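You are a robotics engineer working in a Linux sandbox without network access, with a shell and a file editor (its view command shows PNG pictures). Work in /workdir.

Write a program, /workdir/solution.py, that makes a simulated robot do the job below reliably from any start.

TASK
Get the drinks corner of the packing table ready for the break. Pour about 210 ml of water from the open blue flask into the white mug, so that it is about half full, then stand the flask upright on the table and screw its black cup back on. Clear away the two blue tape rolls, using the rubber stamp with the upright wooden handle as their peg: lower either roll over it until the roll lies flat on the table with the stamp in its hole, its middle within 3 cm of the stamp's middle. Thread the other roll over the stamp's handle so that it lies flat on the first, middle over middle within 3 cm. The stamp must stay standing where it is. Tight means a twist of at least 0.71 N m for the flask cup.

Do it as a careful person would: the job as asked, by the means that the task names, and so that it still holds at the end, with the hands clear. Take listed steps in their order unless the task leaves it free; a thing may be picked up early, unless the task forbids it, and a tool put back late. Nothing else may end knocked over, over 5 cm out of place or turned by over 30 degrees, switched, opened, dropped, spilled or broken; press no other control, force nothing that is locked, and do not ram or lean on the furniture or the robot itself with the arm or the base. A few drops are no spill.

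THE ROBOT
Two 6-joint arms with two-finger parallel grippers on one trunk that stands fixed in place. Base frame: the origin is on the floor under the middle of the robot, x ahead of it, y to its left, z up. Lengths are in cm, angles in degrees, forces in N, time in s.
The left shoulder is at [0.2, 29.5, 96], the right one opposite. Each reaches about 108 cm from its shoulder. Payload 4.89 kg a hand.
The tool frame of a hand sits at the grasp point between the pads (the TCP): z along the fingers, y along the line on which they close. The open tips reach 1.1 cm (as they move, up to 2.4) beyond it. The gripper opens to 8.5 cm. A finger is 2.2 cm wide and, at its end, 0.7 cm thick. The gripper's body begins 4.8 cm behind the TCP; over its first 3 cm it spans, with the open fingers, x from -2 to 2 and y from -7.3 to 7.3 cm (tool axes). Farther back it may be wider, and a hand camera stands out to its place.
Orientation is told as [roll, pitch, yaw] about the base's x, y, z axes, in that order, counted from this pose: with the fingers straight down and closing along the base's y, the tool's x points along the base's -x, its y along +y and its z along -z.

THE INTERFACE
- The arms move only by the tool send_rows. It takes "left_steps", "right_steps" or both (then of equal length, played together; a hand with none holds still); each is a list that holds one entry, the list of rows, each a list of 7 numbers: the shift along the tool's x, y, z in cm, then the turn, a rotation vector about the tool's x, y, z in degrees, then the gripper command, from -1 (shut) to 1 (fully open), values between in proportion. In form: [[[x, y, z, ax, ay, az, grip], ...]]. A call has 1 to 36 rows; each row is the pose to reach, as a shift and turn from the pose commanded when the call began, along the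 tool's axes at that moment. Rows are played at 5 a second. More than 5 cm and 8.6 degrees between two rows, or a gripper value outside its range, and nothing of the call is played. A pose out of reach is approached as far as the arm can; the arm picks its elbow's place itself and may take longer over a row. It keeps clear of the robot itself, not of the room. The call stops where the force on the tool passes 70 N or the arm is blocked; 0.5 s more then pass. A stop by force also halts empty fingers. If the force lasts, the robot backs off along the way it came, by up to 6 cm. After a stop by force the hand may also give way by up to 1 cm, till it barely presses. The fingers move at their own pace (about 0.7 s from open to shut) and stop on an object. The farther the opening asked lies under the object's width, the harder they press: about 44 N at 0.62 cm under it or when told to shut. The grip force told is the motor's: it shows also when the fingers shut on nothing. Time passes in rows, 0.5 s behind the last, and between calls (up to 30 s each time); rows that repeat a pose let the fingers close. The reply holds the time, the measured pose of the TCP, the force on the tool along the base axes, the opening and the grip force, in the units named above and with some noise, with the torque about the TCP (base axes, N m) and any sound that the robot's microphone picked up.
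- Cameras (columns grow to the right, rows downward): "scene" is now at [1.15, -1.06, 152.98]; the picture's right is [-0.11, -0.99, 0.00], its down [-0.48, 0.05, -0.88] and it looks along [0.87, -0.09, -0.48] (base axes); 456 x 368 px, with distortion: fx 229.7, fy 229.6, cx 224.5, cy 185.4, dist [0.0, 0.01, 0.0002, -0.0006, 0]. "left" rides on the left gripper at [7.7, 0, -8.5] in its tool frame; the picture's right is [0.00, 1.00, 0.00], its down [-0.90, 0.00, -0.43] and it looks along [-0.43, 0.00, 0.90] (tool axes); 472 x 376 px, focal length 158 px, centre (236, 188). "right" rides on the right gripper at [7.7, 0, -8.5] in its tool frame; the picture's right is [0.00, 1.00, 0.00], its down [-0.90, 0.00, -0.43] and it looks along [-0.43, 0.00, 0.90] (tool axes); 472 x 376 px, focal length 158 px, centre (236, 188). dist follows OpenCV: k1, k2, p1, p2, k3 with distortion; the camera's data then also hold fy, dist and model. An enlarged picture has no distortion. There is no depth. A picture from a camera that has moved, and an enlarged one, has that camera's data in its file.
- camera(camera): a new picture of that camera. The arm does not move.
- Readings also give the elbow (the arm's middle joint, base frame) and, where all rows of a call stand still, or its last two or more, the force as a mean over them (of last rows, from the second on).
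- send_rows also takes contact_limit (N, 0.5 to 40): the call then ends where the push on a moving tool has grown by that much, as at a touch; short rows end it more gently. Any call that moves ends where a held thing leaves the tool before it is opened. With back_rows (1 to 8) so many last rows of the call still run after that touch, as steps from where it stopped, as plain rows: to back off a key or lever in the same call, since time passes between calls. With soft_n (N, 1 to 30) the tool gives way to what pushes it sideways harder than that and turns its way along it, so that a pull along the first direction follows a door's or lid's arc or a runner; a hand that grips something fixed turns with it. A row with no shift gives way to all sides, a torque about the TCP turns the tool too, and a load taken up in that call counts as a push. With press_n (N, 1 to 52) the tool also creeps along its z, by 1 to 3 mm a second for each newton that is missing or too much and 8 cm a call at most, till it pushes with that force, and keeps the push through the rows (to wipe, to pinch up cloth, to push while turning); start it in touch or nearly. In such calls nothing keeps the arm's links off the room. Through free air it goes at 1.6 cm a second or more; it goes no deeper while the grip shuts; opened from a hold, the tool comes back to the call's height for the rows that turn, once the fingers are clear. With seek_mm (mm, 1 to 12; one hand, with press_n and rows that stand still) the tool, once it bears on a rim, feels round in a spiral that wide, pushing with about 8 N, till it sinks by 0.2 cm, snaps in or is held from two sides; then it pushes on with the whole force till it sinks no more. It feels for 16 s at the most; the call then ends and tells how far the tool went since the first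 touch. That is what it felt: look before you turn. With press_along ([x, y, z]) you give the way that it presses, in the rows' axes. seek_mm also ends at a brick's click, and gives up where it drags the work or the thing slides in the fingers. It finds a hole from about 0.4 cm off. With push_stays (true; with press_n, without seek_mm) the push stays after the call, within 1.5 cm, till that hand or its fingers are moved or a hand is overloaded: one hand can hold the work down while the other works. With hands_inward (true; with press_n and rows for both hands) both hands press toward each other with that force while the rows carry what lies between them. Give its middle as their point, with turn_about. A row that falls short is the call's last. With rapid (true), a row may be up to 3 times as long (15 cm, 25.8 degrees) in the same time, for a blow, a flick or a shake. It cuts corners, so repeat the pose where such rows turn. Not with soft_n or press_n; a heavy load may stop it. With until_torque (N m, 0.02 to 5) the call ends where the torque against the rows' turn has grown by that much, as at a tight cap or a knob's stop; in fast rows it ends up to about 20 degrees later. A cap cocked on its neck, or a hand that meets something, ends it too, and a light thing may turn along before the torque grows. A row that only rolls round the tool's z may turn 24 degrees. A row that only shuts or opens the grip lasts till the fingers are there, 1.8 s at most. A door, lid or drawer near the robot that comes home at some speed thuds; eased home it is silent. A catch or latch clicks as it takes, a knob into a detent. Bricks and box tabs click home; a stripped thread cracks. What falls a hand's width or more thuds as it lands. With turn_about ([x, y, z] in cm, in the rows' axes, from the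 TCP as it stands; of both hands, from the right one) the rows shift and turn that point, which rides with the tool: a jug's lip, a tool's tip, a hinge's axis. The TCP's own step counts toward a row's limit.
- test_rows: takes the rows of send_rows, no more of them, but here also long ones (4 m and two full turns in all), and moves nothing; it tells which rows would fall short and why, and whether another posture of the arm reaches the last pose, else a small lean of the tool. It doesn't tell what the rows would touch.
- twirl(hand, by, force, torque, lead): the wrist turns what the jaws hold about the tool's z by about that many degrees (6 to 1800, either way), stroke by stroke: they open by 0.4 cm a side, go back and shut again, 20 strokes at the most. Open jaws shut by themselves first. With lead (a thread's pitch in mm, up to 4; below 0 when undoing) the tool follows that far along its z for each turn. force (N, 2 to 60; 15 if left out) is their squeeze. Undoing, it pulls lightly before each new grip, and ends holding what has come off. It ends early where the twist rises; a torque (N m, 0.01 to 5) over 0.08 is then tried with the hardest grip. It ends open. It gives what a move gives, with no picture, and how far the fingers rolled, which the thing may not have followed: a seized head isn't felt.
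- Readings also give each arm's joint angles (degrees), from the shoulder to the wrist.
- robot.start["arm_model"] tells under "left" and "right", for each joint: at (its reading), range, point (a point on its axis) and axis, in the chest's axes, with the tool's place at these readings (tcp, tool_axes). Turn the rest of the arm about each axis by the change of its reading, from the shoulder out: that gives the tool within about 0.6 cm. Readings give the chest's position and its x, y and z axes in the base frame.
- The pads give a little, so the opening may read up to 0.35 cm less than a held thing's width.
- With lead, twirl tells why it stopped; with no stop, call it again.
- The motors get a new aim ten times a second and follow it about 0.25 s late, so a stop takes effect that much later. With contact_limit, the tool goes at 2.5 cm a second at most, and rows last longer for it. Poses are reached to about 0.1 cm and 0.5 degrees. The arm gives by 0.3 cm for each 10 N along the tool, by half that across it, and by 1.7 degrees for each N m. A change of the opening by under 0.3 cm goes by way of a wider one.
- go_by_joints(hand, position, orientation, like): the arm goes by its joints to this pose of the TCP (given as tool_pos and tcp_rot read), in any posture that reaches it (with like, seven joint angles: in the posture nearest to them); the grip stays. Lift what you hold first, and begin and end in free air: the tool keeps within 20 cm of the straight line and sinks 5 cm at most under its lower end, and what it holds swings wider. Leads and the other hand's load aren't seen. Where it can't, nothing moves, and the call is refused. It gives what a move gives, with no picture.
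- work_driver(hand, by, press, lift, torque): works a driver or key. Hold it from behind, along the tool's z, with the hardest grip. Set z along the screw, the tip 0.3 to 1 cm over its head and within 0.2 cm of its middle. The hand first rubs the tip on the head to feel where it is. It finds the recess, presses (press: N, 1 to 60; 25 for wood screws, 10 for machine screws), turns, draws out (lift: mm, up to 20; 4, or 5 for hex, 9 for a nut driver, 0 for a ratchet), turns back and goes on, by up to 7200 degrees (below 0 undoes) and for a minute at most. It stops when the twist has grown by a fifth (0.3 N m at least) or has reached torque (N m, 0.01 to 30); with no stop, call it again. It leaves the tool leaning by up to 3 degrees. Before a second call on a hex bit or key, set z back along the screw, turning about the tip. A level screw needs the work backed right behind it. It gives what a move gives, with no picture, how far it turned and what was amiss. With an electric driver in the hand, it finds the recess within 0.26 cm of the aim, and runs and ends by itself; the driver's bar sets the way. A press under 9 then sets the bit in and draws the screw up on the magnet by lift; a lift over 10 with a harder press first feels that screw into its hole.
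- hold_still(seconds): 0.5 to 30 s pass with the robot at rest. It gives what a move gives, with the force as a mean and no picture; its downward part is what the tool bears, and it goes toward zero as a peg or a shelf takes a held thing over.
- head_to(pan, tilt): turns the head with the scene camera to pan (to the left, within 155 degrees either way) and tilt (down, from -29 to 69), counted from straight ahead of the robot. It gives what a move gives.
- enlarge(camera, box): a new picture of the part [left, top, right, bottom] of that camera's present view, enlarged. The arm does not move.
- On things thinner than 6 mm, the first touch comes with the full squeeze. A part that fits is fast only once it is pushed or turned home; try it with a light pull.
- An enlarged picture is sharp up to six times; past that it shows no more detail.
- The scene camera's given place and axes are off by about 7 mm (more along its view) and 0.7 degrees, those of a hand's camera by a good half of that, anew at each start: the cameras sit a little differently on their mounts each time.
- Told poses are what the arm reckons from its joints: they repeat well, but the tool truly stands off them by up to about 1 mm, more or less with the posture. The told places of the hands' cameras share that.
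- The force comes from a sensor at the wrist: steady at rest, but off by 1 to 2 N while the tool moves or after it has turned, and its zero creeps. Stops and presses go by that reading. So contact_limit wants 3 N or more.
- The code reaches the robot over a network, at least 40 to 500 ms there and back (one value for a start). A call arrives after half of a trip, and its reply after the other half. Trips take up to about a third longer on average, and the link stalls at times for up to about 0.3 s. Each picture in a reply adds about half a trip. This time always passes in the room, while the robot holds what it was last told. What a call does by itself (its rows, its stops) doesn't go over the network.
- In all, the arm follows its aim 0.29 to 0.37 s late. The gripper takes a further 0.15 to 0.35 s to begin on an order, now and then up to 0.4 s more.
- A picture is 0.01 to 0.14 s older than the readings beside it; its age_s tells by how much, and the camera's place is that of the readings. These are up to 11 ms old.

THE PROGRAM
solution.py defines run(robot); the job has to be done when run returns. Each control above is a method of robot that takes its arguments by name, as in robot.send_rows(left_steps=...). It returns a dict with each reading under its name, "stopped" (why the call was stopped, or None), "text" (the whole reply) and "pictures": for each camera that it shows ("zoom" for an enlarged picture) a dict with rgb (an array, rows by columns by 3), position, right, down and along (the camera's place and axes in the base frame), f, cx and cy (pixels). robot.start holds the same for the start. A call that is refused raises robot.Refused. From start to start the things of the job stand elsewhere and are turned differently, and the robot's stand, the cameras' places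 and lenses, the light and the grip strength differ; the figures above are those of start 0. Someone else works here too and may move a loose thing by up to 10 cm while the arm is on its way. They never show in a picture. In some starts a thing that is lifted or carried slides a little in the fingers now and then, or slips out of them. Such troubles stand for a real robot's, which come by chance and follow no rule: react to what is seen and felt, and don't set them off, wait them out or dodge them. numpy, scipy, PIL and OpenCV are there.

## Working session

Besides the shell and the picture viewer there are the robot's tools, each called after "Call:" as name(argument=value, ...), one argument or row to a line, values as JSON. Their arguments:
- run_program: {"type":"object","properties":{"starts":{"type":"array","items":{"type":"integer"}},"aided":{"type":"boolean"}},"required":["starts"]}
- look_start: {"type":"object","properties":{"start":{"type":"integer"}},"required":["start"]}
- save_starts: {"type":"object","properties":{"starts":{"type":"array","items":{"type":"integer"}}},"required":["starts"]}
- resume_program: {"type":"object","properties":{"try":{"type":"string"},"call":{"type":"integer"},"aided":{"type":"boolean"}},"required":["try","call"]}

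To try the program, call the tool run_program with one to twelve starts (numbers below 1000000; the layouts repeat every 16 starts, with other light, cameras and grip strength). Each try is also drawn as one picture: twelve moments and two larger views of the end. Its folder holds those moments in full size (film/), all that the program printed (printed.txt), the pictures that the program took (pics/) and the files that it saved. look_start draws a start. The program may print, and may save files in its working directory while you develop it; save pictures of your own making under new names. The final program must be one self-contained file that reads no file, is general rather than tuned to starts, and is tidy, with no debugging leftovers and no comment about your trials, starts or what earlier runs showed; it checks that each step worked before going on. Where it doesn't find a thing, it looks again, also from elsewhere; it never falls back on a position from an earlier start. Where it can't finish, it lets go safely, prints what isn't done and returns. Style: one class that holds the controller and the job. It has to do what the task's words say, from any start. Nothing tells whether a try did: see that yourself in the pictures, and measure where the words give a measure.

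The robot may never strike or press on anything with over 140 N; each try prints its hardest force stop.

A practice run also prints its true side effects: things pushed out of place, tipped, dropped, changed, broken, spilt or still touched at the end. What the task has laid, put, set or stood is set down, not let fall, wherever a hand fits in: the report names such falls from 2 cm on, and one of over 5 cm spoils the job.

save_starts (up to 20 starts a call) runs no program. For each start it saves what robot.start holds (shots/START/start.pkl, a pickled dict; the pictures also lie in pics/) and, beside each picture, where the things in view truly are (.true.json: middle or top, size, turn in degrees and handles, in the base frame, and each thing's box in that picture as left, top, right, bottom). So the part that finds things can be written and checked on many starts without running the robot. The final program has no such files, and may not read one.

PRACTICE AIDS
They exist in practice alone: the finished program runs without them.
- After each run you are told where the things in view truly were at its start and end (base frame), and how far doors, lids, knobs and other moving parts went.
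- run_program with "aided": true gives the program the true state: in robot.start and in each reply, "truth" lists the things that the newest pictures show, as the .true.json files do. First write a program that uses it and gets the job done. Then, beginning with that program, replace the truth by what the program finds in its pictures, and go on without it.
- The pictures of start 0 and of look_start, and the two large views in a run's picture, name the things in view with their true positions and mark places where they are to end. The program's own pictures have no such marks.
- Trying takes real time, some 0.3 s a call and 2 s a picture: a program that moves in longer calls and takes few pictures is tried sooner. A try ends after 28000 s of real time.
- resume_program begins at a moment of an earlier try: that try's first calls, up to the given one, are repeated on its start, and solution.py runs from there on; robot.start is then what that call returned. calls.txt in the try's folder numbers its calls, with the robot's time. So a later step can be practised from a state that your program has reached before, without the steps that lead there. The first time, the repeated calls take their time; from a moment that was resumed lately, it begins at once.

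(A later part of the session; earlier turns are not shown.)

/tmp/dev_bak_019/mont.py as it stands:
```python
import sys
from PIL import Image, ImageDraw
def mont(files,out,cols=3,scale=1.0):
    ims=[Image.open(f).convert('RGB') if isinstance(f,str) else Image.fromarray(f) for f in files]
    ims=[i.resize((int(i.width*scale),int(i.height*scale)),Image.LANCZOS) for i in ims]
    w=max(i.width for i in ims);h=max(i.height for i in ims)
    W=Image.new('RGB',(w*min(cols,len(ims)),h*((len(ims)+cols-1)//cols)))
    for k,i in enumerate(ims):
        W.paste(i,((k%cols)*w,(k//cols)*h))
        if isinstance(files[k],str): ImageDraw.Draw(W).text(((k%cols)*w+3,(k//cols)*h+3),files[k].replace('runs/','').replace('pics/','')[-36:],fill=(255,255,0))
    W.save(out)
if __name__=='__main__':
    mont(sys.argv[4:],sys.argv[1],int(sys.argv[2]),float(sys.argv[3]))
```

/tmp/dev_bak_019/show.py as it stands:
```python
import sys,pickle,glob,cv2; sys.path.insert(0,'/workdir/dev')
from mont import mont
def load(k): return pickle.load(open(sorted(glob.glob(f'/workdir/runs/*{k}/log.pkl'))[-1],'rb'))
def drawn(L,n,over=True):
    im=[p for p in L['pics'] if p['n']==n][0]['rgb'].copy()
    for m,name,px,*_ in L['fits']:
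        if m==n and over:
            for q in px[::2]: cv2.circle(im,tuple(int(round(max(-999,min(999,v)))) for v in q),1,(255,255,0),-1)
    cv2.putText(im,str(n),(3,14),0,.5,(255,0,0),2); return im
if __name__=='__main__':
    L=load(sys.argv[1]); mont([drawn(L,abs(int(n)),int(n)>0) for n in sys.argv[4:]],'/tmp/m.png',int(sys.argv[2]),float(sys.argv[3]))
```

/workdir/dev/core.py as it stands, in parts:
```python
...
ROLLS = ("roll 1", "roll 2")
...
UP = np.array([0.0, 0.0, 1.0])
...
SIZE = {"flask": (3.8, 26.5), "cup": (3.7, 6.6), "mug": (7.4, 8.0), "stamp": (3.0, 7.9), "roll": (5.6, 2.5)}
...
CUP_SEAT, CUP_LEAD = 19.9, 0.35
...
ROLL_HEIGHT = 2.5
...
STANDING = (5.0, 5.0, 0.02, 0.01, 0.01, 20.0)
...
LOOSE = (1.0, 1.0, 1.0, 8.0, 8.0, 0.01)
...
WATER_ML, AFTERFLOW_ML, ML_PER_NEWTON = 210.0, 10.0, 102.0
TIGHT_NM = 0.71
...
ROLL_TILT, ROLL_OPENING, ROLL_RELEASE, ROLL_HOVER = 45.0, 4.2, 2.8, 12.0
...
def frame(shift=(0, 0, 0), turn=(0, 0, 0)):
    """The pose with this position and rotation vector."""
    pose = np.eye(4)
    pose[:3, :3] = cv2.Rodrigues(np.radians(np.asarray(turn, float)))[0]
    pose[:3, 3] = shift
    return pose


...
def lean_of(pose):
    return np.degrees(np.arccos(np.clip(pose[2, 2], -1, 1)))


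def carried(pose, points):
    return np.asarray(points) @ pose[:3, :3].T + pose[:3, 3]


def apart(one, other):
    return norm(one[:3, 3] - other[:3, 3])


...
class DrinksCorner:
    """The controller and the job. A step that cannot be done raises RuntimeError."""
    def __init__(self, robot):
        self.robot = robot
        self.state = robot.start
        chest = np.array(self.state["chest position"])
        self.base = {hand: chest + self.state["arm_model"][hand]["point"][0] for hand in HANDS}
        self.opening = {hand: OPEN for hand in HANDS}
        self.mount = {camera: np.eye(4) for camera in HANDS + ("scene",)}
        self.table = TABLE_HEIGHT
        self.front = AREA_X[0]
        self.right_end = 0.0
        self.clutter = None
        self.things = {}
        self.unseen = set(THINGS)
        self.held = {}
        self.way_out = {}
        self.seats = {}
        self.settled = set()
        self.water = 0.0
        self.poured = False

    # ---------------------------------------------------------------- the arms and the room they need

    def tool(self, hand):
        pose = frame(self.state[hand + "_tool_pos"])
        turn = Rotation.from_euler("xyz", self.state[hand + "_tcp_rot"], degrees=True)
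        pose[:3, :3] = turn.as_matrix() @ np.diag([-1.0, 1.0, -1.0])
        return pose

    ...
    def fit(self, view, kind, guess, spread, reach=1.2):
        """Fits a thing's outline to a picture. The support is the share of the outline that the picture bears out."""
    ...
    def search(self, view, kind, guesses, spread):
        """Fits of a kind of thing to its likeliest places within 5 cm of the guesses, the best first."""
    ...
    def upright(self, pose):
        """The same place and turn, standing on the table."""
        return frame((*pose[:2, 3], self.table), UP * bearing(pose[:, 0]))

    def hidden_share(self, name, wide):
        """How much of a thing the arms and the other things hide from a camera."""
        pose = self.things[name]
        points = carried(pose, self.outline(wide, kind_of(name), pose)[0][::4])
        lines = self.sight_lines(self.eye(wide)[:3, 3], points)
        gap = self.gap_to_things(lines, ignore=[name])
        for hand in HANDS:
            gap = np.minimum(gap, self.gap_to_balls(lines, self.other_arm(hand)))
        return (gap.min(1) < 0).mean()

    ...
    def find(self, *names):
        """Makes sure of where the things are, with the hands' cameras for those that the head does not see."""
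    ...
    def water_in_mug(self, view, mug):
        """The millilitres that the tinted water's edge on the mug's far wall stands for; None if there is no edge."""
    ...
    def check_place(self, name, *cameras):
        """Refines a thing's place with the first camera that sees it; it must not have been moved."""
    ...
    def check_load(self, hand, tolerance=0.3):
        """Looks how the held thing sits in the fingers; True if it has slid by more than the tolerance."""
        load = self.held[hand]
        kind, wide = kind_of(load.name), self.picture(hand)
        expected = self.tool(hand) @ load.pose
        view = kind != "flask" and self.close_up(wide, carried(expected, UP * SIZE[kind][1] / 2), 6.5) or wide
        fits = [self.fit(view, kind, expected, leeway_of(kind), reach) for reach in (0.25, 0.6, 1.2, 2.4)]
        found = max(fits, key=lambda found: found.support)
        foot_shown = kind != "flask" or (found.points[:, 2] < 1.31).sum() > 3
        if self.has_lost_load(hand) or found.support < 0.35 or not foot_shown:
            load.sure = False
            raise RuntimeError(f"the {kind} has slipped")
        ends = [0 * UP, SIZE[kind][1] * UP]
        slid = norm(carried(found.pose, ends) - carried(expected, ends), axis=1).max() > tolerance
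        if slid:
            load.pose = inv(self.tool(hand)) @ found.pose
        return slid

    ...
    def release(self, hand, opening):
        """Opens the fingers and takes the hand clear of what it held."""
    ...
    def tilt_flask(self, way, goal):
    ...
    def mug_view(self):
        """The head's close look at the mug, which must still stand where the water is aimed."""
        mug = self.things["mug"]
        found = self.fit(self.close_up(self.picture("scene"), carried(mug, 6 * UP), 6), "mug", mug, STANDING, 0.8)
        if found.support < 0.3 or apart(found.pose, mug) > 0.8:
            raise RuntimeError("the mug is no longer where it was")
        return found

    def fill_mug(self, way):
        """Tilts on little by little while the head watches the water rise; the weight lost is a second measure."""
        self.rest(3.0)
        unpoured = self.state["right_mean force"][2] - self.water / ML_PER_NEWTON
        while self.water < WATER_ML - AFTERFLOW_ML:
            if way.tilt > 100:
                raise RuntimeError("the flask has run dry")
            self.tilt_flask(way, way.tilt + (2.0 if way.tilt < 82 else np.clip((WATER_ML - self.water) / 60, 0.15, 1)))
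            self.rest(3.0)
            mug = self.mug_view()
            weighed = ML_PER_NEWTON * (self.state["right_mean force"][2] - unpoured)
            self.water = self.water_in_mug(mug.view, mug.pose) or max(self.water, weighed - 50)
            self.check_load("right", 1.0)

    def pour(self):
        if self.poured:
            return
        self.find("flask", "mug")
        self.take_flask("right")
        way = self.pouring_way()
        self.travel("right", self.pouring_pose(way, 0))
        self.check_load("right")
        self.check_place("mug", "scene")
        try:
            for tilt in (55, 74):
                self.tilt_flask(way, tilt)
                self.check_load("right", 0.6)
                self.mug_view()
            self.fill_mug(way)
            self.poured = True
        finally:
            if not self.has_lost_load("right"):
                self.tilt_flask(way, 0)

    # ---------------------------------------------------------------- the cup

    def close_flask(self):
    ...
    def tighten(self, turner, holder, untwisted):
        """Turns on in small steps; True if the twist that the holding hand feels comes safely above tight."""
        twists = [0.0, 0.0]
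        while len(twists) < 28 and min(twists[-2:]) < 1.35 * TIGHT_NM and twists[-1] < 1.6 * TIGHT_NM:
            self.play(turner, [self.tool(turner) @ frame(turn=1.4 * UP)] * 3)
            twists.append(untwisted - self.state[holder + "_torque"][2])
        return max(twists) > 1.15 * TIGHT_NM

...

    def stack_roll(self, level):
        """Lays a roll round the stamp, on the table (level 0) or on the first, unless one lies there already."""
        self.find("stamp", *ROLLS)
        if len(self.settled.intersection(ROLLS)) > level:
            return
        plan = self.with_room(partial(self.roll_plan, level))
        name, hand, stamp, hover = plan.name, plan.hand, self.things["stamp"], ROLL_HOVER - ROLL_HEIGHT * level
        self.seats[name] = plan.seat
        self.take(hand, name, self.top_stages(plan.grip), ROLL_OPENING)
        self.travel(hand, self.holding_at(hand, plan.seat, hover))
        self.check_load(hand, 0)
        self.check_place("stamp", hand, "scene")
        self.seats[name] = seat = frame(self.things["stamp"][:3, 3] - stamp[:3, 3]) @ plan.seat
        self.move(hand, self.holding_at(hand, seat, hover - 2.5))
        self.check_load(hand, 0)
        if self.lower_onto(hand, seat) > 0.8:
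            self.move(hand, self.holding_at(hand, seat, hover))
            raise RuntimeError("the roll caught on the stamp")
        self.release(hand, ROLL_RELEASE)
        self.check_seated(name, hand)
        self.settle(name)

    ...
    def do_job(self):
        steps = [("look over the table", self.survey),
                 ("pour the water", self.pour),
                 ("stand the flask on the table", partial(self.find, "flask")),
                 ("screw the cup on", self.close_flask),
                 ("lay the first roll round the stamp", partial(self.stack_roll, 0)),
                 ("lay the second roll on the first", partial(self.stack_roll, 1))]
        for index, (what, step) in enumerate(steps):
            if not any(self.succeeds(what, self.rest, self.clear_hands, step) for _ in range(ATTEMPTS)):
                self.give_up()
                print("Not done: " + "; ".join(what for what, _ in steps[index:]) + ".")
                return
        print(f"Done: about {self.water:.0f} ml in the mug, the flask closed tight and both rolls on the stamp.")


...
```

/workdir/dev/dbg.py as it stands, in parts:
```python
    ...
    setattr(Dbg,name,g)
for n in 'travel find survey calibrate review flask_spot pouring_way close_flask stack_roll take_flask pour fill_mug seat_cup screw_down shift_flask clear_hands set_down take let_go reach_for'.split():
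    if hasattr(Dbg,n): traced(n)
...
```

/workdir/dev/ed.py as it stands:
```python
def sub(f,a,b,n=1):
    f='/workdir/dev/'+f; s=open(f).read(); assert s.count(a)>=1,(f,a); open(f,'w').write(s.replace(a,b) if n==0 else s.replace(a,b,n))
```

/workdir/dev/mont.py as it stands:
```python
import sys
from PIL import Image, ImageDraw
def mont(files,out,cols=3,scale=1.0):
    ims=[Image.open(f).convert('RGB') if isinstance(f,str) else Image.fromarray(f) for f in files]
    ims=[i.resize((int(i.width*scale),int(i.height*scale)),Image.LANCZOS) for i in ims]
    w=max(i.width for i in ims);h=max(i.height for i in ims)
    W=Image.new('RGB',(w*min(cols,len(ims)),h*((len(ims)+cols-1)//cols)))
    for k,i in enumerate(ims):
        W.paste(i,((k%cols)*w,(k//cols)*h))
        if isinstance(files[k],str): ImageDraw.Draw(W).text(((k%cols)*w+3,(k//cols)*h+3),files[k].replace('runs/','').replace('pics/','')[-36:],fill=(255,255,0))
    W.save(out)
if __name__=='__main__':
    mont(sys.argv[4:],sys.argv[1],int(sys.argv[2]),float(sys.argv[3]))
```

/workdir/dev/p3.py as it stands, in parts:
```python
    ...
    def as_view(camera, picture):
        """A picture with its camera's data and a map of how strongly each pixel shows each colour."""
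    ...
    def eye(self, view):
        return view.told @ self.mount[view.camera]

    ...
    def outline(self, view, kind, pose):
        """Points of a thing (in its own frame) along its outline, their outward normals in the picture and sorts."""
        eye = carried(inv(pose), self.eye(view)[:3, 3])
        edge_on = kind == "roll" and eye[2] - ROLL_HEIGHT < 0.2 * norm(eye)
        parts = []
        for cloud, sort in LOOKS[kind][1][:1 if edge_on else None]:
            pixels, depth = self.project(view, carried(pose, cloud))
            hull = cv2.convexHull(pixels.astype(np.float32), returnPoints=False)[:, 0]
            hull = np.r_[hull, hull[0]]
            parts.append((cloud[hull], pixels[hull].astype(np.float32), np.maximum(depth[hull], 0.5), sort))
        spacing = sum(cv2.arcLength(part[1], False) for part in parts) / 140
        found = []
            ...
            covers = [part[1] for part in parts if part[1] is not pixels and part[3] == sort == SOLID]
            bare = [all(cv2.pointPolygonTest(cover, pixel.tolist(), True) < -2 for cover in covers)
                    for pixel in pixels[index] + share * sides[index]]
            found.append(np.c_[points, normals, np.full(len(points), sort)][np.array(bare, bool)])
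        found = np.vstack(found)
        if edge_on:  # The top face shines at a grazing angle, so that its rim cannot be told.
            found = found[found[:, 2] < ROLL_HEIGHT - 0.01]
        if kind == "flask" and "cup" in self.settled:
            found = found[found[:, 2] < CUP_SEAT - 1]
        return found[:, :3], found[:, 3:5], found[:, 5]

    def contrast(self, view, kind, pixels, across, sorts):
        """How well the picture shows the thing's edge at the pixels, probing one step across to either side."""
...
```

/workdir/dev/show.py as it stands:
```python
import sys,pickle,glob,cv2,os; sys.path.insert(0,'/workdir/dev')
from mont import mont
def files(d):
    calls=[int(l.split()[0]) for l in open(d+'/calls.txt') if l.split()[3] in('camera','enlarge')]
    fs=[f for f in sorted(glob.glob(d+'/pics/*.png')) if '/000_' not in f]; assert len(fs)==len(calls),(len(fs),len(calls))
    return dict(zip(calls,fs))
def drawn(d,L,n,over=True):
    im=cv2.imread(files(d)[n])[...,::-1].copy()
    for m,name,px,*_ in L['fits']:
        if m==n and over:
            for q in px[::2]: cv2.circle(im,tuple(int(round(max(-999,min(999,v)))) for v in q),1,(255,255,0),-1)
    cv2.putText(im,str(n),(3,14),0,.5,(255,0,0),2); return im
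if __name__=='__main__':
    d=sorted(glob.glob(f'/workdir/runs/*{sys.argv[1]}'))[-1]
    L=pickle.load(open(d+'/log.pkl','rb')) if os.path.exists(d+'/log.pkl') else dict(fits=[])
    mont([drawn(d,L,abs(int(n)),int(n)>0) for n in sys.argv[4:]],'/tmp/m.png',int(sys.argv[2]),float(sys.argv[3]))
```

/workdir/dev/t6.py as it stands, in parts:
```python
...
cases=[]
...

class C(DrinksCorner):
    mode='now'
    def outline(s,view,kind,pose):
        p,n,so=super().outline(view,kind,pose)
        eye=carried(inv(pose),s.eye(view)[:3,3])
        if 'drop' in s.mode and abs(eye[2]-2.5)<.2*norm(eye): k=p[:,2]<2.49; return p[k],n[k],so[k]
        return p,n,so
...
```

View /tmp/m.png

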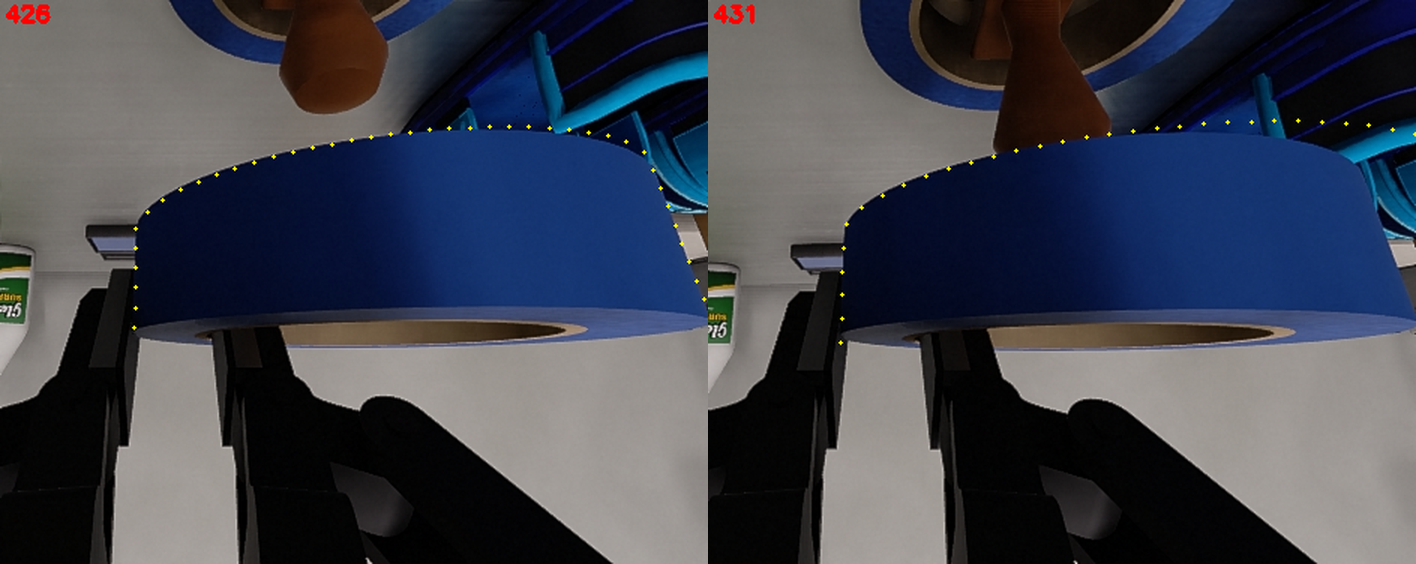

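```bash
cd /workdir; python3 - <<'EOF'
s=open('dev/t6.py').read()
i=s.index('class C(')
s=s[:i]+'''
c=DrinksCorner(R)
variants={'now':lambda f,g:f.support,'count':lambda f,g:len(f.points),'count pen':lambda f,g:len(f.points)-10*min(apart(f.pose,g),1),'sup pen':lambda f,g:f.support-.15*min(apart(f.pose,g),1)}
for ang,sh in ((0,0),(8,0),(-8,0),(20,0),(-20,0),(0,.7),(0,-.7)):
  res={k:[] for k in variants}
  for d,n,p,cam,mount,nom,t in cases:
    c.mount=mount; v=c.as_view(cam,p); row=''
    g=nom@frame((sh*.7,0,1.6+sh*.7),(0,ang,0))@frame((0,0,-1.6))
    fits=[c.fit(v,'roll',g,LOOSE,r) for r in(.25,.6,1.2,2.4)]
    for k,key in variants.items():
        f=max(fits,key=lambda f:key(f,g))
        e=np.r_[carried(f.pose,UP*1.25)-t['centre'],lean_of(f.pose)-t['tilt'],f.support]; res[k].append(e); row+=f' {k} {e[2:]}'
  for k in res: e=np.array(res[k]); bad=(abs(e[:,3])>2.5)|(norm(e[:,:3],axis=1)>.55); print(ang,sh,k,'bad',bad.sum(),'sd',e.std(0),'max',abs(e).max(0),[cases[i][:2] for i in np.flatnonzero(bad)][:4] if k=='count pen' else '')
'''
open('dev/t6.py','w').write(s)
EOF
python3 dev/t6.py
```

```text
147
0 0 now bad 0 sd [0.1  0.1  0.11 0.53 0.05] max [0.3  0.27 0.27 1.62 1.  ] 
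0 0 count bad 0 sd [0.1  0.1  0.12 0.52 0.06] max [0.3  0.27 0.39 1.62 1.  ] 
0 0 count pen bad 0 sd [0.1  0.1  0.11 0.53 0.05] max [0.3  0.27 0.27 1.62 1.  ] []
0 0 sup pen bad 0 sd [0.1  0.1  0.11 0.53 0.05] max [0.3  0.27 0.27 1.62 1.  ] 
8 0 now bad 1 sd [0.13 0.1  0.11 0.55 0.05] max [1.09 0.26 0.27 1.69 1.  ] 
8 0 count bad 0 sd [0.1  0.1  0.11 0.57 0.05] max [0.3  0.26 0.27 1.69 1.  ] 
8 0 count pen bad 0 sd [0.1  0.1  0.11 0.56 0.05] max [0.3  0.26 0.27 1.69 1.  ] []
8 0 sup pen bad 0 sd [0.1  0.1  0.11 0.56 0.05] max [0.3  0.26 0.27 1.69 1.  ] 
-8 0 now bad 1 sd [0.1  0.1  0.12 0.54 0.05] max [0.46 0.27 0.43 2.05 1.  ] 
-8 0 count bad 0 sd [0.1  0.1  0.11 0.53 0.05] max [0.3  0.27 0.29 1.5  1.  ] 
-8 0 count pen bad 0 sd [0.1  0.1  0.11 0.53 0.05] max [0.3  0.27 0.29 1.45 1.  ] []
-8 0 sup pen bad 0 sd [0.1  0.1  0.11 0.53 0.05] max [0.3  0.27 0.29 1.45 1.  ] 
20 0 now bad 104 sd [ 0.19  0.17  0.57 17.62  0.12] max [ 0.75  0.49  1.72 49.59  1.  ] 
20 0 count bad 105 sd [ 0.18  0.16  0.56 17.5   0.12] max [ 0.75  0.49  1.72 49.59  1.  ] 
20 0 count pen bad 101 sd [ 0.18  0.16  0.58 17.9   0.12] max [ 0.75  0.49  1.72 49.59  1.  ] [('020_start32', 292), ('020_start32', 295), ('020_start32', 300), ('020_start32', 327)]
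20 0 sup pen bad 98 sd [ 0.18  0.17  0.59 18.12  0.12] max [ 0.75  0.49  1.72 49.59  1.  ] 
-20 0 now bad 1 sd [0.1  0.1  0.12 0.97 0.06] max [ 0.31  0.27  0.52 10.06  1.  ] 
-20 0 count bad 1 sd [0.1  0.1  0.12 0.97 0.06] max [ 0.31  0.27  0.52 10.06  1.  ] 
-20 0 count pen bad 1 sd [0.1  0.1  0.12 0.97 0.06] max [ 0.31  0.27  0.52 10.06  1.  ] [('021_start49', 305)]
-20 0 sup pen bad 1 sd [0.1  0.1  0.12 0.97 0.06] max [ 0.31  0.27  0.52 10.06  1.  ] 
0 0.7 now bad 1 sd [0.11 0.1  0.11 0.53 0.05] max [0.69 0.28 0.27 1.63 1.  ] 
0 0.7 count bad 0 sd [0.1  0.1  0.11 0.51 0.05] max [0.3  0.28 0.27 1.56 1.  ] 
0 0.7 count pen bad 0 sd [0.1  0.1  0.11 0.52 0.05] max [0.3  0.27 0.27 1.56 1.  ] []
0 0.7 sup pen bad 0 sd [0.1  0.1  0.11 0.53 0.05] max [0.3  0.27 0.27 1.56 1.  ] 
0 -0.7 now bad 5 sd [0.13 0.1  0.14 1.25 0.06] max [ 1.16  0.26  0.74 12.35  1.  ] 
0 -0.7 count bad 5 sd [0.13 0.1  0.14 1.27 0.08] max [ 1.16  0.26  0.74 12.35  1.  ] 
0 -0.7 count pen bad 5 sd [0.13 0.1  0.14 1.26 0.07] max [ 1.16  0.26  0.74 12.35  1.  ] [('020_start33', 353), ('020_start43', 317), ('021_start49', 305), ('021_start53', 426)]
0 -0.7 sup pen bad 4 sd [0.13 0.1  0.14 1.25 0.06] max [ 1.16  0.26  0.74 12.35  1.  ] 
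```

```bash
cd /workdir/dev; python3 - <<'EOF'
from ed import sub
sub('p3.py','edge_on = kind == "roll" and eye[2] - ROLL_HEIGHT < 0.2 * norm(eye)','edge_on = kind == "roll" and abs(eye[2] - ROLL_HEIGHT) < 0.2 * norm(eye)')
sub('p6.py','found = max(fits, key=lambda found: found.support)','found = max(fits, key=lambda found: len(found.points) - 10 * min(apart(found.pose, expected), 1))')
sub('p6.py','UP * SIZE[kind][1] / 2), 6.5) or wide','UP * SIZE[kind][1] / 2), 7) or wide')
EOF
cd ..; sh dev/build.sh; python3 dev/t6.py | grep 'count pen'; cat dev/build.sh; grep -n -B3 "handling the things" dev/core.py
```

```text
0 0 count pen bad 0 sd [0.1  0.1  0.11 0.53 0.05] max [0.3  0.27 0.27 1.62 1.  ] []
8 0 count pen bad 0 sd [0.1  0.1  0.11 0.56 0.05] max [0.3  0.26 0.27 1.69 1.  ] []
-8 0 count pen bad 0 sd [0.1  0.1  0.11 0.53 0.05] max [0.3  0.27 0.29 1.45 1.  ] []
20 0 count pen bad 1 sd [0.1  0.1  0.12 0.66 0.05] max [0.29 0.28 0.44 2.66 1.  ] [('020_start43', 407)]
-20 0 count pen bad 1 sd [0.1  0.1  0.12 0.97 0.06] max [ 0.31  0.27  0.52 10.06  1.  ] [('021_start49', 305)]
0 0.7 count pen bad 0 sd [0.1  0.1  0.11 0.52 0.05] max [0.3  0.27 0.27 1.56 1.  ] []
0 -0.7 count pen bad 5 sd [0.13 0.1  0.14 1.26 0.07] max [ 1.16  0.26  0.74 12.35  1.  ] [('020_start33', 353), ('020_start43', 317), ('021_start49', 305), ('021_start53', 426)]
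cd /workdir/dev; cat p[0-9].py > core.py; python3 -c "import core"
907-        return max(ways, key=lambda entry: entry[0])[1]
908-
909-
910:    # ---------------------------------------------------------------- handling the things
```

```bash
cd /workdir; for s in 50 51 53; do echo == $s; grep -E "STOP.*left the tool|TRUE (cup|roll|stamp|flask|mug) now|SOUND|> take|NOT SEEN" runs/021_start$s/out.txt | cut -c1-170; done; cat runs/021_start50/printed.txt | head
```

```text
== 50
   [6] TRUE roll now [ 95.5 -13.2  91.2] tilt 0 was [89.3  6.3 91.2]
[19 20s]  confirm flask NOT SEEN [0.42]
[20 20s]  confirm cup NOT SEEN [0.64]
[21 20s]  confirm mug NOT SEEN []
[30 25s]  confirm mug NOT SEEN []
[37 30s]  confirm flask NOT SEEN [0.46]
[40 30s]  confirm stamp NOT SEEN []
[47 40s]  confirm flask NOT SEEN [0.64]
[50 40s]  confirm stamp NOT SEEN [0.48, 0.16, 0.16]
[51 40s]  confirm roll 1 NOT SEEN [0.16]
[65 50s]  confirm flask NOT SEEN [0.29]
[67 50s]  confirm mug NOT SEEN [0.58]
[70 50s]  confirm roll 2 NOT SEEN [0.54]
[90 59s]  > take_flask right
[90 59s]   > take right flask  8.5
   [194] TRUE flask now [ 65.7 -23.4 102.6] tilt 0 was [ 65.9 -23.3 105.4]
[200 182s]   confirm mug NOT SEEN [0.46]
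[204 182s]   confirm mug NOT SEEN [0.35]
[205 182s]   confirm mug NOT SEEN [0.33]
[213 188s]    confirm mug NOT SEEN [0.45]
[217 188s]    confirm mug NOT SEEN [0.35]
[218 188s]    confirm mug NOT SEEN [0.33]
[221 188s]  > take right cup  8.5
   [233] send_rows STOP stopped in row 12 (right hand): the held thing left the tool; the commanded pose is now th 8.52 0.0
[239 222s]   confirm cup NOT SEEN [0.13]
[243 222s]    confirm mug NOT SEEN [0.46]
[247 222s]    confirm mug NOT SEEN [0.35]
[248 222s]    confirm mug NOT SEEN [0.33]
[251 222s]  > take_flask right left
[251 222s]   > take right flask  8.5
   [253] TRUE cup now [66.9 -5.4 93.3] tilt 0 was [68.   5.  93.3]
[273 244s]     confirm mug NOT SEEN []
[277 244s]     confirm mug NOT SEEN [0.36]
[278 244s]     confirm mug NOT SEEN [0.32]
   [288] TRUE flask now [ 65.6 -41.  102.6] tilt 0 was [ 65.7 -41.1 105.6]
[290 264s]  > take right cup  8.5
   [357] TRUE cup now [ 65.6 -41.  113.2] tilt 0 was [ 65.7 -41.1 121.1]
[369 404s]  > take right roll 1  4.2
   [394] TRUE roll now [67.6 24.  91.2] tilt 0 was [ 67.7  24.1 100.9]
[402 451s]  > take left roll 2  4.2
   [426] TRUE roll now [67.8 24.  93.7] tilt 0 was [67.6 24.  91.2]
== 51
   [6] TRUE roll now [ 85.9 -15.6  91.2] tilt 0 was [89.1 24.3 91.2]
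[18 24s]  confirm flask NOT SEEN [0.28]
[19 24s]  confirm cup NOT SEEN [0.47]
[20 24s]  confirm mug NOT SEEN []
[32 32s]  confirm mug NOT SEEN [0.49]
[42 39s]  confirm stamp NOT SEEN [0.46, 0.16, 0.29]
[49 51s]  confirm flask NOT SEEN []
[52 51s]  confirm stamp NOT SEEN [0.62, 0.27, 0.29]
[53 51s]  confirm roll 1 NOT SEEN [0.5]
[59 59s]  confirm mug NOT SEEN []
[66 66s]  confirm flask NOT SEEN [0.28]
[68 66s]  confirm mug NOT SEEN []
[69 66s]  confirm stamp NOT SEEN [0.57, 0.23, 0.28]
[70 66s]  confirm roll 1 NOT SEEN [0.32]
[79 73s]    confirm roll 2 NOT SEEN [0.35]
[94 79s]    confirm roll 2 NOT SEEN [0.35]
[97 79s]  > take_flask right
[97 79s]   > take right flask  8.5
   [201] TRUE flask now [ 71.2 -23.9 102.6] tilt 0 was [ 70.9 -23.9 104.8]
[218 228s]  > take right cup  8.5
   [230] send_rows STOP stopped in row 15 (right hand): the held thing left the tool; the commanded pose is now th 8.51 0.0
[236 262s]   confirm cup NOT SEEN [0.14]
[243 262s]  > take right cup  8.5
   [245] TRUE cup now [66.  -5.5 93.3] tilt 0 was [63.   5.  93.3]
   [318] TRUE cup now [ 71.1 -23.8 113.2] tilt 0 was [ 71.3 -23.9 121.2]
[330 432s]  > take left roll 1  4.2
   [355] TRUE roll now [76.5 16.9 91.2] tilt 0 was [ 76.4  16.9 100.7]
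[363 482s]  > take left roll 2  4.2
   [387] TRUE roll now [76.5 17.4 93.7] tilt 0 was [76.5 16.9 91.2]
== 53
   [6] TRUE roll now [83.5 -0.3 91.2] tilt 0 was [84.5 15.7 91.2]
[20 22s]  confirm mug NOT SEEN []
[32 29s]  confirm stamp NOT SEEN []
[38 35s]  confirm flask NOT SEEN [0.62]
[39 35s]  confirm cup NOT SEEN [0.35]
[41 35s]  confirm stamp NOT SEEN [0.21, 0.07, 0.18]
[42 35s]  confirm roll 1 NOT SEEN [0.55]
[43 35s]  confirm roll 2 NOT SEEN [0.54]
[48 46s]  confirm flask NOT SEEN [0.34]
[49 46s]  confirm cup NOT SEEN [0.11]
[50 46s]  confirm mug NOT SEEN []
[51 46s]  confirm stamp NOT SEEN []
[52 46s]  confirm roll 1 NOT SEEN [0.6]
[61 51s]  confirm roll 1 NOT SEEN [0.16]
[66 57s]  confirm flask NOT SEEN [0.46]
[68 57s]  confirm mug NOT SEEN [0.34]
[71 57s]  confirm roll 2 NOT SEEN [0.42]
[79 63s]    confirm roll 2 NOT SEEN [0.23]
[94 68s]    confirm roll 2 NOT SEEN [0.23]
[97 68s]  > take_flask right
[97 68s]   > take right flask  8.5
   [205] TRUE flask now [ 78.1 -28.  102.6] tilt 0 was [ 78.1 -28.1 105.4]
[222 207s]  > take right cup  8.5
   [234] send_rows STOP stopped in row 16 (right hand): the held thing left the tool; the commanded pose is now th 8.52 0.0
[240 240s]   confirm cup NOT SEEN [0.24]
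[247 240s]  > take right cup  8.5
   [249] TRUE cup now [60.9  1.6 93.3] tilt 0 was [63.  15.  93.3]
   [259] send_rows STOP stopped in row 12 (right hand): the held thing left the tool; the commanded pose is now th 8.52 0.0
[265 271s]   confirm cup NOT SEEN [0.28]
[272 271s]  > take right cup  8.5
   [274] TRUE cup now [64.4 -4.5 93.3] tilt 0 was [60.9  1.6 93.3]
   [343] TRUE cup now [ 78.  -27.9 113.2] tilt 0 was [ 78.1 -27.9 121.1]
[355 419s]  > take left roll 1  4.2
   [367] send_rows STOP stopped in row 8 (left hand): the held thing left the tool; the commanded pose is now the  0.0 8.52
   [372] TRUE roll now [83.9 16.1 91.2] tilt 0 was [84.5 15.7 91.2]
[373 449s]   confirm roll 1 NOT SEEN []
[379 449s]  > take left roll 1  4.2
   [404] TRUE roll now [60.5 36.3 91.2] tilt 0 was [ 60.7  36.3 100.6]
[412 494s]  > take left roll 2  4.2
   [436] TRUE roll now [61.5 35.8 93.7] tilt 0 was [60.5 36.3 91.2]
```

```bash
cd /workdir; cat > dev/slips.py <<'EOF'
import sys,glob,re,pickle; sys.path.insert(0,'/workdir/dev')
from core import *
for f in sorted(glob.glob('/workdir/runs/*/out.txt')):
    for l in open(f):
        m=re.match(r'\s*\[(\d+)\] send_rows STOP stopped in row (\d+) \((\w+) hand\): the held thing left',l)
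        if m:
            try:
                L=pickle.load(open(f[:-7]+'log.pkl','rb')); n=min(k for k in L['snaps'] if k>=int(m[1])); s=pickle.loads(L['snaps'][n]); ld=s['held'][m[3]]
                p=np.array(s['state'][m[3]+'_tool_pos'])
                print(f[14:25],m[1],'row',m[2],ld.name,'tool above table',round(p[2]-90,1),'from origin',(p-ld.origin[:3,3]).round(1))
            except Exception as e: print(f[14:25],m[1],m[2],repr(e))
EOF
python3 dev/slips.py
```

```text
018_start18 263 row 7 cup tool above table 9.7 from origin [0.  0.  9.8]
020_start33 286 row 9 roll 1 tool above table 18.4 from origin [-9.3  0.6 18.3]
020_start33 305 row 7 roll 1 tool above table 8.2 from origin [-1.3  4.4  8.2]
020_start33 329 row 9 roll 1 tool above table 18.2 from origin [-7.5  0.3 18.2]
020_start33 380 row 7 roll 2 tool above table 7.8 from origin [-4.6  0.5  7.8]
020_start37 228 row 15 cup tool above table 33.6 from origin [ -1.3 -24.4  33.6]
020_start44 232 row 9 cup tool above table 23.2 from origin [ 0.2 -7.5 23.1]
020_start46 232 row 10 cup tool above table 25.1 from origin [  4.4 -12.9  25. ]
020_start46 259 row 15 cup tool above table 33.7 from origin [ -3.6 -24.7  33.7]
021_start50 233 row 12 cup tool above table 29.4 from origin [ -0.9 -11.   29.1]
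021_start51 230 row 15 cup tool above table 34.7 from origin [  4.1 -14.3  34.7]
021_start53 234 row 16 cup tool above table 22.7 from origin [ -1.8 -19.2  22.7]
021_start53 259 row 12 cup tool above table 29.4 from origin [  6.6 -11.5  29.4]
021_start53 367 row 8 roll 1 tool above table 11.0 from origin [-9.2  2.1 11.1]
```

```bash
cd /workdir; cat dev/measure.py; for s in 47 52 58; do grep LEVEL runs/021_start$s/out.txt | cut -c1-80 | sed -n '1p;5,$p'; echo; done
```

```text
import numpy as np, cv2, pickle, sys
from scipy.spatial.transform import Rotation as Rot
from scipy.optimize import least_squares
from scipy import ndimage as ndi
sys.path.insert(0,'dev'); from mont import mont
L=pickle.load(open('runs/005_start0/log.pkl','rb'))
A=np.linspace(0,2*np.pi,120,endpoint=False)
def lathe(*pr): return np.vstack([np.c_[r*np.cos(A),r*np.sin(A),A*0+z] for z,r in pr])
def box(a,b,z0,z1,c=.2): return np.array([(sx*(a-c)+c*np.cos(t),sy*(b-c)+c*np.sin(t),z) for sx in(-1,1) for sy in(-1,1) for z in (z0,z1) for t in A[::10]])
P0=dict(fr=3.75,fz0=1.3,fz1=18.6,fz2=19.2,fr2=3.4,nr=2.7,nz=25.0,to=5.5,th=2.45,ti=4.05,mr=4.1,mz=7.8,c0=3.62,cz1=1.6,c1=3.6,cz2=2.2,c2=3.45,c3=3.2,c4=3.05,cz4=6.4,c5=2.7,cz5=6.6,
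 sa=2.75,sb=1.35,sz0=.3,sz1=1.9,kr=1.58,kz=6.8,kt=.95,kzt=7.9,kn=.7)
def shapes(p):
    p=type('o',(),p)
    return dict(flask=('blue',[(lathe((p.fz0,p.fr),(p.fz1,p.fr),(p.fz2,p.fr2)),1),(lathe((19,p.nr),(p.nz,p.nr)),1)]),
     tape=('blue',[(lathe((0,p.to),(p.th,p.to)),1),(lathe((p.th,p.ti)),-1)]),
     mug=('rim',[(lathe((p.mz,p.mr)),0)]),
     cup=('dark',[(lathe((0,p.c0),(p.cz1,p.c1)),1),(lathe((p.cz2,p.c2),(6,p.c3),(p.cz4,p.c4),(p.cz5,p.c5)),1)]),
     stamp=('wood',[(box(p.sa,p.sb,p.sz0,p.sz1),1),(lathe((3.8,p.kn),(p.kz,p.kr),(p.kzt,p.kt)),1)]))
POS=dict(flask=(65.2,5,90),mug=(83.1,-28.6,90),cup=(63,15,90),stamp=(66.2,29.3,90),tape=(77.8,31.8,90))
def colour(rgb,k):
    im=cv2.GaussianBlur(rgb.astype(np.float32),(0,0),1.); r,g,b=im[...,0],im[...,1],im[...,2]; s=r+g+b+30
    return dict(blue=(b-r)/s*2,wood=(r-b)/s*2,dark=-np.log(s)*.6,rim=-np.log(r+10)*.6)[k]
def cam(P,m):
    R=np.c_[P['right'],P['down'],P['along']]; return P['position']+R@m[:3], R@Rot.from_rotvec(m[3:6],degrees=True).as_matrix()
def proj(P,m,X):
    c,R=cam(P,m); d=(X-c)@R; return d[:,:2]/d[:,2:]*P['f']*(1+m[6]/100)+[P['cx']-OFF,P['cy']-OFF], d[:,2]
OFF=float(sys.argv[1]) if len(sys.argv)>1 else .5
names=list(P0); cams=['scene','left','right']
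def unpack(x):
    return dict(zip(names,x[:len(names)])),{c:x[len(names)+7*i:len(names)+7*i+7] for i,c in enumerate(cams)},{k:np.array(v)+[*x[len(names)+21+2*i:len(names)+23+2*i],0] for i,(k,v) in enumerate(POS.items())}
x0=np.r_[list(P0.values()),np.zeros(31)]; x=x0.copy()
V=[P for P in L if P['tag'] in POS]
for rng in [1.5,1,.5,.3,.2,.15]:
    p,M,pos=unpack(x); S=shapes(p); obs=[]
    for P in V:
        k=P['tag']; col,parts=S[k]; C=colour(P['rgb'],col); hs=[]
        for X,sg in parts:
            uv,z=proj(P,M[P['cam']],X+pos[k]); hs.append((uv,z,cv2.convexHull(uv.astype(np.float32),returnPoints=False)[:,0]))
        if min(h[1].min() for h in hs)<3: continue
        for j,((X,sg),(uv,z,h)) in enumerate(zip(parts,hs)):
            h2=np.roll(h,-1); e=uv[h2]-uv[h]; l=np.linalg.norm(e,axis=1); cs=np.r_[0,np.cumsum(l)]; t=np.arange(0,cs[-1],6); i=np.searchsorted(cs,t,'right')-1; f=(t-cs[i])/l[i]
            u=uv[h[i]]+f[:,None]*e[i]; n=np.c_[e[i,1],-e[i,0]]/l[i,None]; n*=np.sign(((u-uv.mean(0))*n).sum(1))[:,None]
            f=f*z[h[i]]/(f*z[h[i]]+(1-f)*z[h2[i]])
            keep=np.ones(len(u),bool); sc=P['f']/z.mean()
            if sg>0:
                for j2,(uv2,_,hh) in enumerate(hs):
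                    if j2!=j and parts[j2][1]>0: keep&=np.array([cv2.pointPolygonTest(uv2[hh].astype(np.float32),tuple(map(float,q)),True)<-3 for q in u])
            o=np.arange(-rng*sc,rng*sc,.25); g=u[:,None]+o[None,:,None]*n[:,None]
            def smp(d): q=g+d*n[:,None]; return ndi.map_coordinates(C,[q[...,1],q[...,0]],order=1,cval=np.nan)
            r=(smp(-1.5)-smp(1.5))*sg if sg else (smp(-.1*sc)+smp(0)+smp(.1*sc))/3-.5*(smp(.4*sc)+smp(-.4*sc))
            keep&=~np.isnan(r).any(1); r=np.nan_to_num(r); b=r.argmax(1); keep&=(r.max(1)>.15)&(b>0)&(b<len(o)-1)
            obs.append((P,k,j,h[i][keep],h2[i][keep],f[keep],n[keep],g[np.arange(len(b)),b][keep],sc,u[keep]))
    def res(x):
        p,M,pos=unpack(x); S=shapes(p); out=[]
        for P,k,j,a,b,f,n,u,sc,_ in obs:
            X=S[k][1][j][0]; Y=X[a]+f[:,None]*(X[b]-X[a])+pos[k]
            out.append(((proj(P,M[P['cam']],Y)[0]-u)*n).sum(1)/sc)
        w=np.r_[np.ones(len(names))*.1,np.ones(21)*.02,np.ones(10)*1]
        return np.concatenate(out+[(x-x0)*w])
    s=least_squares(res,x,loss='cauchy',f_scale=rng/6,max_nfev=12); x=s.x; print(rng,len(s.fun),np.median(abs(s.fun)))
p,M,pos=unpack(x); print({k:round(float(v),2) for k,v in p.items()}); print({k:v.round(2) for k,v in M.items()}); print({k:v.round(2) for k,v in pos.items()})
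ims={}
for P,k,j,a,b,f,n,u,sc,u0 in obs:
    im=ims.setdefault(id(P),P['rgb'].copy())
    for q in u0: cv2.circle(im,tuple(int(round(v)) for v in q),1,(255,255,0),-1)
mont([ims[id(L[i])] for i in [1,60,23,13,36,46,53,66]],'/tmp/m.png',4)
[138 120s]   LEVEL 76.0 None before 0 Fz -8.59
[158 142s]   LEVEL 82.9 None before 0 Fz -9.65
[163 148s]   LEVEL 84.0 None before 0 Fz -9.21
[168 154s]   LEVEL 84.9 None before 0 Fz -8.67
[173 159s]   LEVEL 86.4 None before 0 Fz -8.83
[178 165s]   LEVEL 86.7 None before 0 Fz -8.27
[183 171s]   LEVEL 88.1 156 before 2 Fz -8.1
[188 176s]   LEVEL 88.6 174 before 156 Fz -7.74
[193 182s]   LEVEL 89.8 208 before 174 Fz -7.34

[127 108s]   LEVEL 75.8 None before 0 Fz -6.42
[147 129s]   LEVEL 83.2 None before 0 Fz -7.02
[152 135s]   LEVEL 83.9 None before 0 Fz -6.83
[157 140s]   LEVEL 85.1 84 before 0 Fz -6.17
[162 146s]   LEVEL 85.9 109 before 84 Fz -5.8
[167 151s]   LEVEL 87.1 149 before 109 Fz -5.86
[172 156s]   LEVEL 88.1 185 before 149 Fz -5.41
[177 162s]   LEVEL 88.5 206 before 185 Fz -5.1

[127 116s]   LEVEL 76.2 None before 0 Fz -3.58
[147 139s]   LEVEL 82.9 None before 0 Fz -3.51
[152 145s]   LEVEL 84.0 None before 0 Fz -3.36
[157 150s]   LEVEL 85.2 None before 0 Fz -2.85
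[162 156s]   LEVEL 86.0 110 before 39 Fz -2.71
[167 162s]   LEVEL 86.8 139 before 110 Fz -2.18
[172 167s]   LEVEL 87.9 173 before 139 Fz -2.15
[177 173s]   LEVEL 88.7 200 before 173 Fz -1.6
```

```bash
cd /workdir; cat > dev/water.py <<'EOF'
import sys,pickle,glob,re; sys.path.insert(0,'/workdir/dev')
from core import *
from show import files
class R: start=pickle.load(open('/workdir/shots/0/start.pkl','rb'))
c=DrinksCorner(R); rows=[]
for d in sorted(glob.glob('/workdir/runs/02[01]*')):
    L=pickle.load(open(d+'/log.pkl','rb')); F=files(d); P={p['n']:p for p in L['pics']}; c.mount=L['mount']
    lv=[re.match(r'\[(\d+) .*LEVEL (\S+) (\S+) before \S+ Fz (\S+)',l) for l in open(d+'/out.txt')]; lv=[m for m in lv if m]
    w=102*(float(lv[-1][4])-np.mean([float(m[4]) for m in lv if 79<float(m[2])<83.5]))
    later=[]
    for n,name,_,pose,sup in L['fits']:
        if name=='mug' and n>int(lv[-1][1]) and P[n]['cam']=='scene':
            v=c.as_view('scene',dict(P[n],rgb=cv2.imread(F[n])[...,::-1])); later.append(c.water_in_mug(v,pose))
    later=[x for x in later if x]; fin=np.median(later) if later else np.nan
    rows.append((float(lv[-1][3]),w,fin)); print(d[-11:],np.round(rows[-1]))
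print(np.nanmean(rows,0),np.nanstd(rows,0))
EOF
python3 dev/water.py
```

```text
020_start32 [210. 137. 220.]
020_start33 [204. 261. 216.]
020_start35 [208. 228. 220.]
020_start37 [203. 194. 216.]
020_start38 [213. 153. 225.]
020_start40 [209. 217. 216.]
020_start41 [210. 225. 220.]
020_start42 [213. 217. 222.]
020_start43 [201. 231. 212.]
020_start44 [207. 178. 218.]
020_start45 [212. 252. 222.]
020_start46 [209. 154. 218.]
021_start47 [208. 204. 219.]
021_start48 [213. 273. 214.]
021_start49 [203. 233. 213.]
021_start50 [214. 213. 214.]
021_start51 [209. 169. 220.]
021_start52 [206. 188. 218.]
021_start53 [205. 235. 214.]
021_start54 [203. 178. 213.]
021_start55 [201. 249. 214.]
021_start56 [204. 228. 216.]
021_start57 [203. 188. 212.]
021_start58 [200. 204. 212.]
[207.         208.68916667 216.80181483] [ 4.19324854 34.84833854  3.51865517]
```

```bash
cd /workdir; cat > dev/t7.py <<'EOF'
import sys,pickle,glob,re; sys.path.insert(0,'/workdir/dev')
import core
from core import *
from show import files
class R: start=pickle.load(open('/workdir/shots/0/start.pkl','rb'))
class C(DrinksCorner):
    cut=0
    def outline(s,view,kind,pose):
        p,n,so=super().outline(view,kind,pose); k=p[:,2]>=s.cut; return p[k],n[k],so[k]
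c=C(R)
for d in sorted(glob.glob('/workdir/runs/02[01]*')):
    L=pickle.load(open(d+'/log.pkl','rb')); F=files(d); P={p['n']:p for p in L['pics']}; c.mount=L['mount']
    st=pickle.loads(L['snaps'][max(L['snaps'])])['things']['stamp']; row=''
    lines=open(d+'/out.txt').read().split('\n')
    for i,l in enumerate(lines):
        if re.search(r'roll \d down at',l):
            m=next(m for m in (re.match(r'\[(\d+) .*confirm roll \d (\w+)',x) for x in lines[i:]) if m); n=int(m[1])
            v=c.as_view(P[n]['cam'],dict(P[n],rgb=cv2.imread(F[n])[...,::-1]))
            for c.cut in (0,5):
                f=c.search(v,'stamp',[st],STANDING); row+=f' {f[0].support:.2f}/{apart(f[0].pose,st):.1f}' if f else ' none'
            row+=f' ({n}) |'
    print(d[-11:],row)
EOF
python3 dev/t7.py
```

```text
020_start32  0.63/0.0 1.00/0.2 (306) | 0.53/0.1 0.98/0.2 (337) |
020_start33  0.63/0.1 0.88/0.3 (364) | 0.46/0.2 0.81/0.2 (415) |
020_start35  0.63/0.1 1.00/0.1 (313) | 0.52/0.1 1.00/0.2 (344) |
020_start37  0.70/0.0 0.90/0.2 (358) | 0.49/0.1 0.74/0.2 (389) |
020_start38  0.64/0.2 0.83/0.2 (343) | 0.52/0.0 1.00/0.1 (374) |
020_start40  0.63/0.1 0.91/0.2 (313) | 0.41/0.2 0.83/0.2 (344) |
020_start41  0.63/0.1 0.93/0.3 (304) | 0.43/0.1 0.91/0.2 (339) |
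020_start42  0.65/0.1 0.88/0.3 (306) | 0.46/0.1 0.79/0.3 (337) |
020_start43  0.59/0.0 0.90/0.3 (323) | 0.51/0.2 0.79/0.4 (417) |
020_start44  0.67/0.1 0.95/0.3 (336) | 0.45/0.1 0.79/0.3 (367) |
020_start45  0.58/0.1 0.67/0.4 (302) | 0.37/0.3 0.74/0.3 (333) |
020_start46  0.70/0.1 0.86/0.1 (371) | 0.47/0.1 0.84/0.2 (402) |
021_start47  0.58/0.1 0.70/0.5 (333) | 0.39/0.0 0.68/0.4 (365) |
021_start48  0.66/0.0 0.74/0.3 (339) | 0.46/0.1 0.79/0.3 (371) |
021_start49  0.60/0.0 0.95/0.3 (317) | 0.50/0.1 0.83/0.2 (349) |
021_start50  0.64/0.1 0.90/0.3 (395) | 0.42/0.1 0.86/0.3 (427) |
021_start51  0.59/0.2 1.00/0.1 (356) | 0.52/0.1 0.90/0.2 (388) |
021_start52  0.60/0.0 0.93/0.3 (317) | 0.53/0.1 0.93/0.2 (353) |
021_start53  0.73/0.0 1.00/0.1 (405) | 0.48/0.0 0.88/0.1 (437) |
021_start54  0.68/0.1 0.93/0.2 (337) | 0.43/0.2 0.93/0.2 (373) |
021_start55  0.66/0.0 0.93/0.3 (325) | 0.53/0.2 0.88/0.3 (361) |
021_start56  0.60/0.1 1.00/0.1 (324) | 0.35/0.2 0.76/0.2 (356) |
021_start57  0.58/0.2 0.71/0.2 (319) | 0.40/0.1 0.86/0.1 (351) |
021_start58  0.59/0.2 0.62/0.5 (313) | 0.40/0.1 0.69/0.3 (346) |
```

```bash
cd /workdir/dev; python3 - <<'EOF'
from ed import sub
sub('p3.py','''            found = found[found[:, 2] < CUP_SEAT - 1]
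''','''            found = found[found[:, 2] < CUP_SEAT - 1]
        if kind == "stamp" and self.rolls_round(pose) == set(ROLLS):
            found = found[found[:, 2] > 2 * ROLL_HEIGHT]
''')
sub('p4.py','''    def hidden_share(self, name, wide):''','''    def rolls_round(self, stamp):
        """The rolls that have a stamp of this pose in their hole."""
        return {name for name in ROLLS if name in self.things and apart(self.upright(self.things[name]), stamp) < 3}

    def hidden_share(self, name, wide):''')
sub('p6.py','''        while self.water < WATER_ML - AFTERFLOW_ML:
''','''        goal = WATER_ML - AFTERFLOW_ML
        while self.water < goal - 6:
''')
sub('p6.py','np.clip((WATER_ML - self.water) / 60, 0.15, 1)','np.clip((goal - self.water) / 55, 0.15, 1)')
sub('p6.py','''                self.tilt_flask(way, 0)
''','''                self.tilt_flask(way, 0)
        mug = self.mug_view()
        self.water = self.water_in_mug(mug.view, mug.pose) or self.water
''')
sub('p1.py','''        self.poured = False
''','''        self.poured = False
        self.twist = 0.0
''') if 'self.poured = False' in open('p1.py').read() else sub('p2.py','''        self.poured = False
''','''        self.poured = False
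        self.twist = 0.0
''')
sub('p7.py','''        return max(twists) > 1.15 * TIGHT_NM''','''        self.twist = max(twists)
        return self.twist > 1.15 * TIGHT_NM''')
sub('p7.py','''    def stack_roll(self, level):
        """Lays a roll round the stamp, on the table (level 0) or on the first, unless one lies there already."""
        self.find("stamp", *ROLLS)
        if len(self.settled.intersection(ROLLS)) > level:
            return
''','''    def stack_rolls(self, count):
        """Lays rolls round the stamp until this many lie there."""
        self.find("stamp", *ROLLS)
        self.settled -= set(ROLLS) - self.rolls_round(self.things["stamp"])
        for level in range(len(self.settled.intersection(ROLLS)), count):
            self.lay_roll(level)

    def lay_roll(self, level):
        """Lowers a roll over the stamp, onto the table (level 0) or onto the first roll (level 1)."""
''')
sub('p7.py','''        self.release(hand, ROLL_RELEASE)
''','''        self.release(hand, ROLL_RELEASE)
        self.check_place("stamp", hand, "scene")
''')
sub('p7.py','partial(self.stack_roll, 1)','partial(self.stack_rolls, 2)')
sub('p7.py','partial(self.stack_roll, 0)','partial(self.stack_rolls, 1)')
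sub('p7.py','''        print(f"Done: about {self.water:.0f} ml in the mug, the flask closed tight and both rolls on the stamp.")''',
'''        print(f"Done: about {self.water:.0f} ml are in the mug, the cup is on the flask with {self.twist:.2f} N m, "
              "and both rolls lie round the stamp.")''')
s=open('p5.py').read().rstrip('\n')+'\n'; open('p5.py','w').write(s)
EOF
sed -i "s/stack_roll take_flask/stack_rolls lay_roll take_flask/" dbg.py; cd ..; sh dev/build.sh; awk 'length>120' dev/core.py; head -12 runs/021_start58/calls.txt | cut -c1-250; ls runs/021_start58 runs/021_start58/pics | head -20
```

```text
1 1.1 s hold_still
2 4.2 s send_rows
3 7.2 s send_rows
4 8.4 s head_to
5 9.6 s hold_still
6 9.8 s camera
7 10.0 s enlarge
8 10.3 s enlarge
9 10.6 s enlarge
10 11.5 s enlarge
11 12.4 s enlarge
12 14.5 s enlarge
runs/021_start58:
calls.txt
film
film.png
log.pkl
out.txt
pics
printed.txt
solution.py

runs/021_start58/pics:
000_left.json
000_left.png
000_right.json
000_right.png
000_scene.json
000_scene.png
007_scene.json
007_scene.png
008_zoom.json
```

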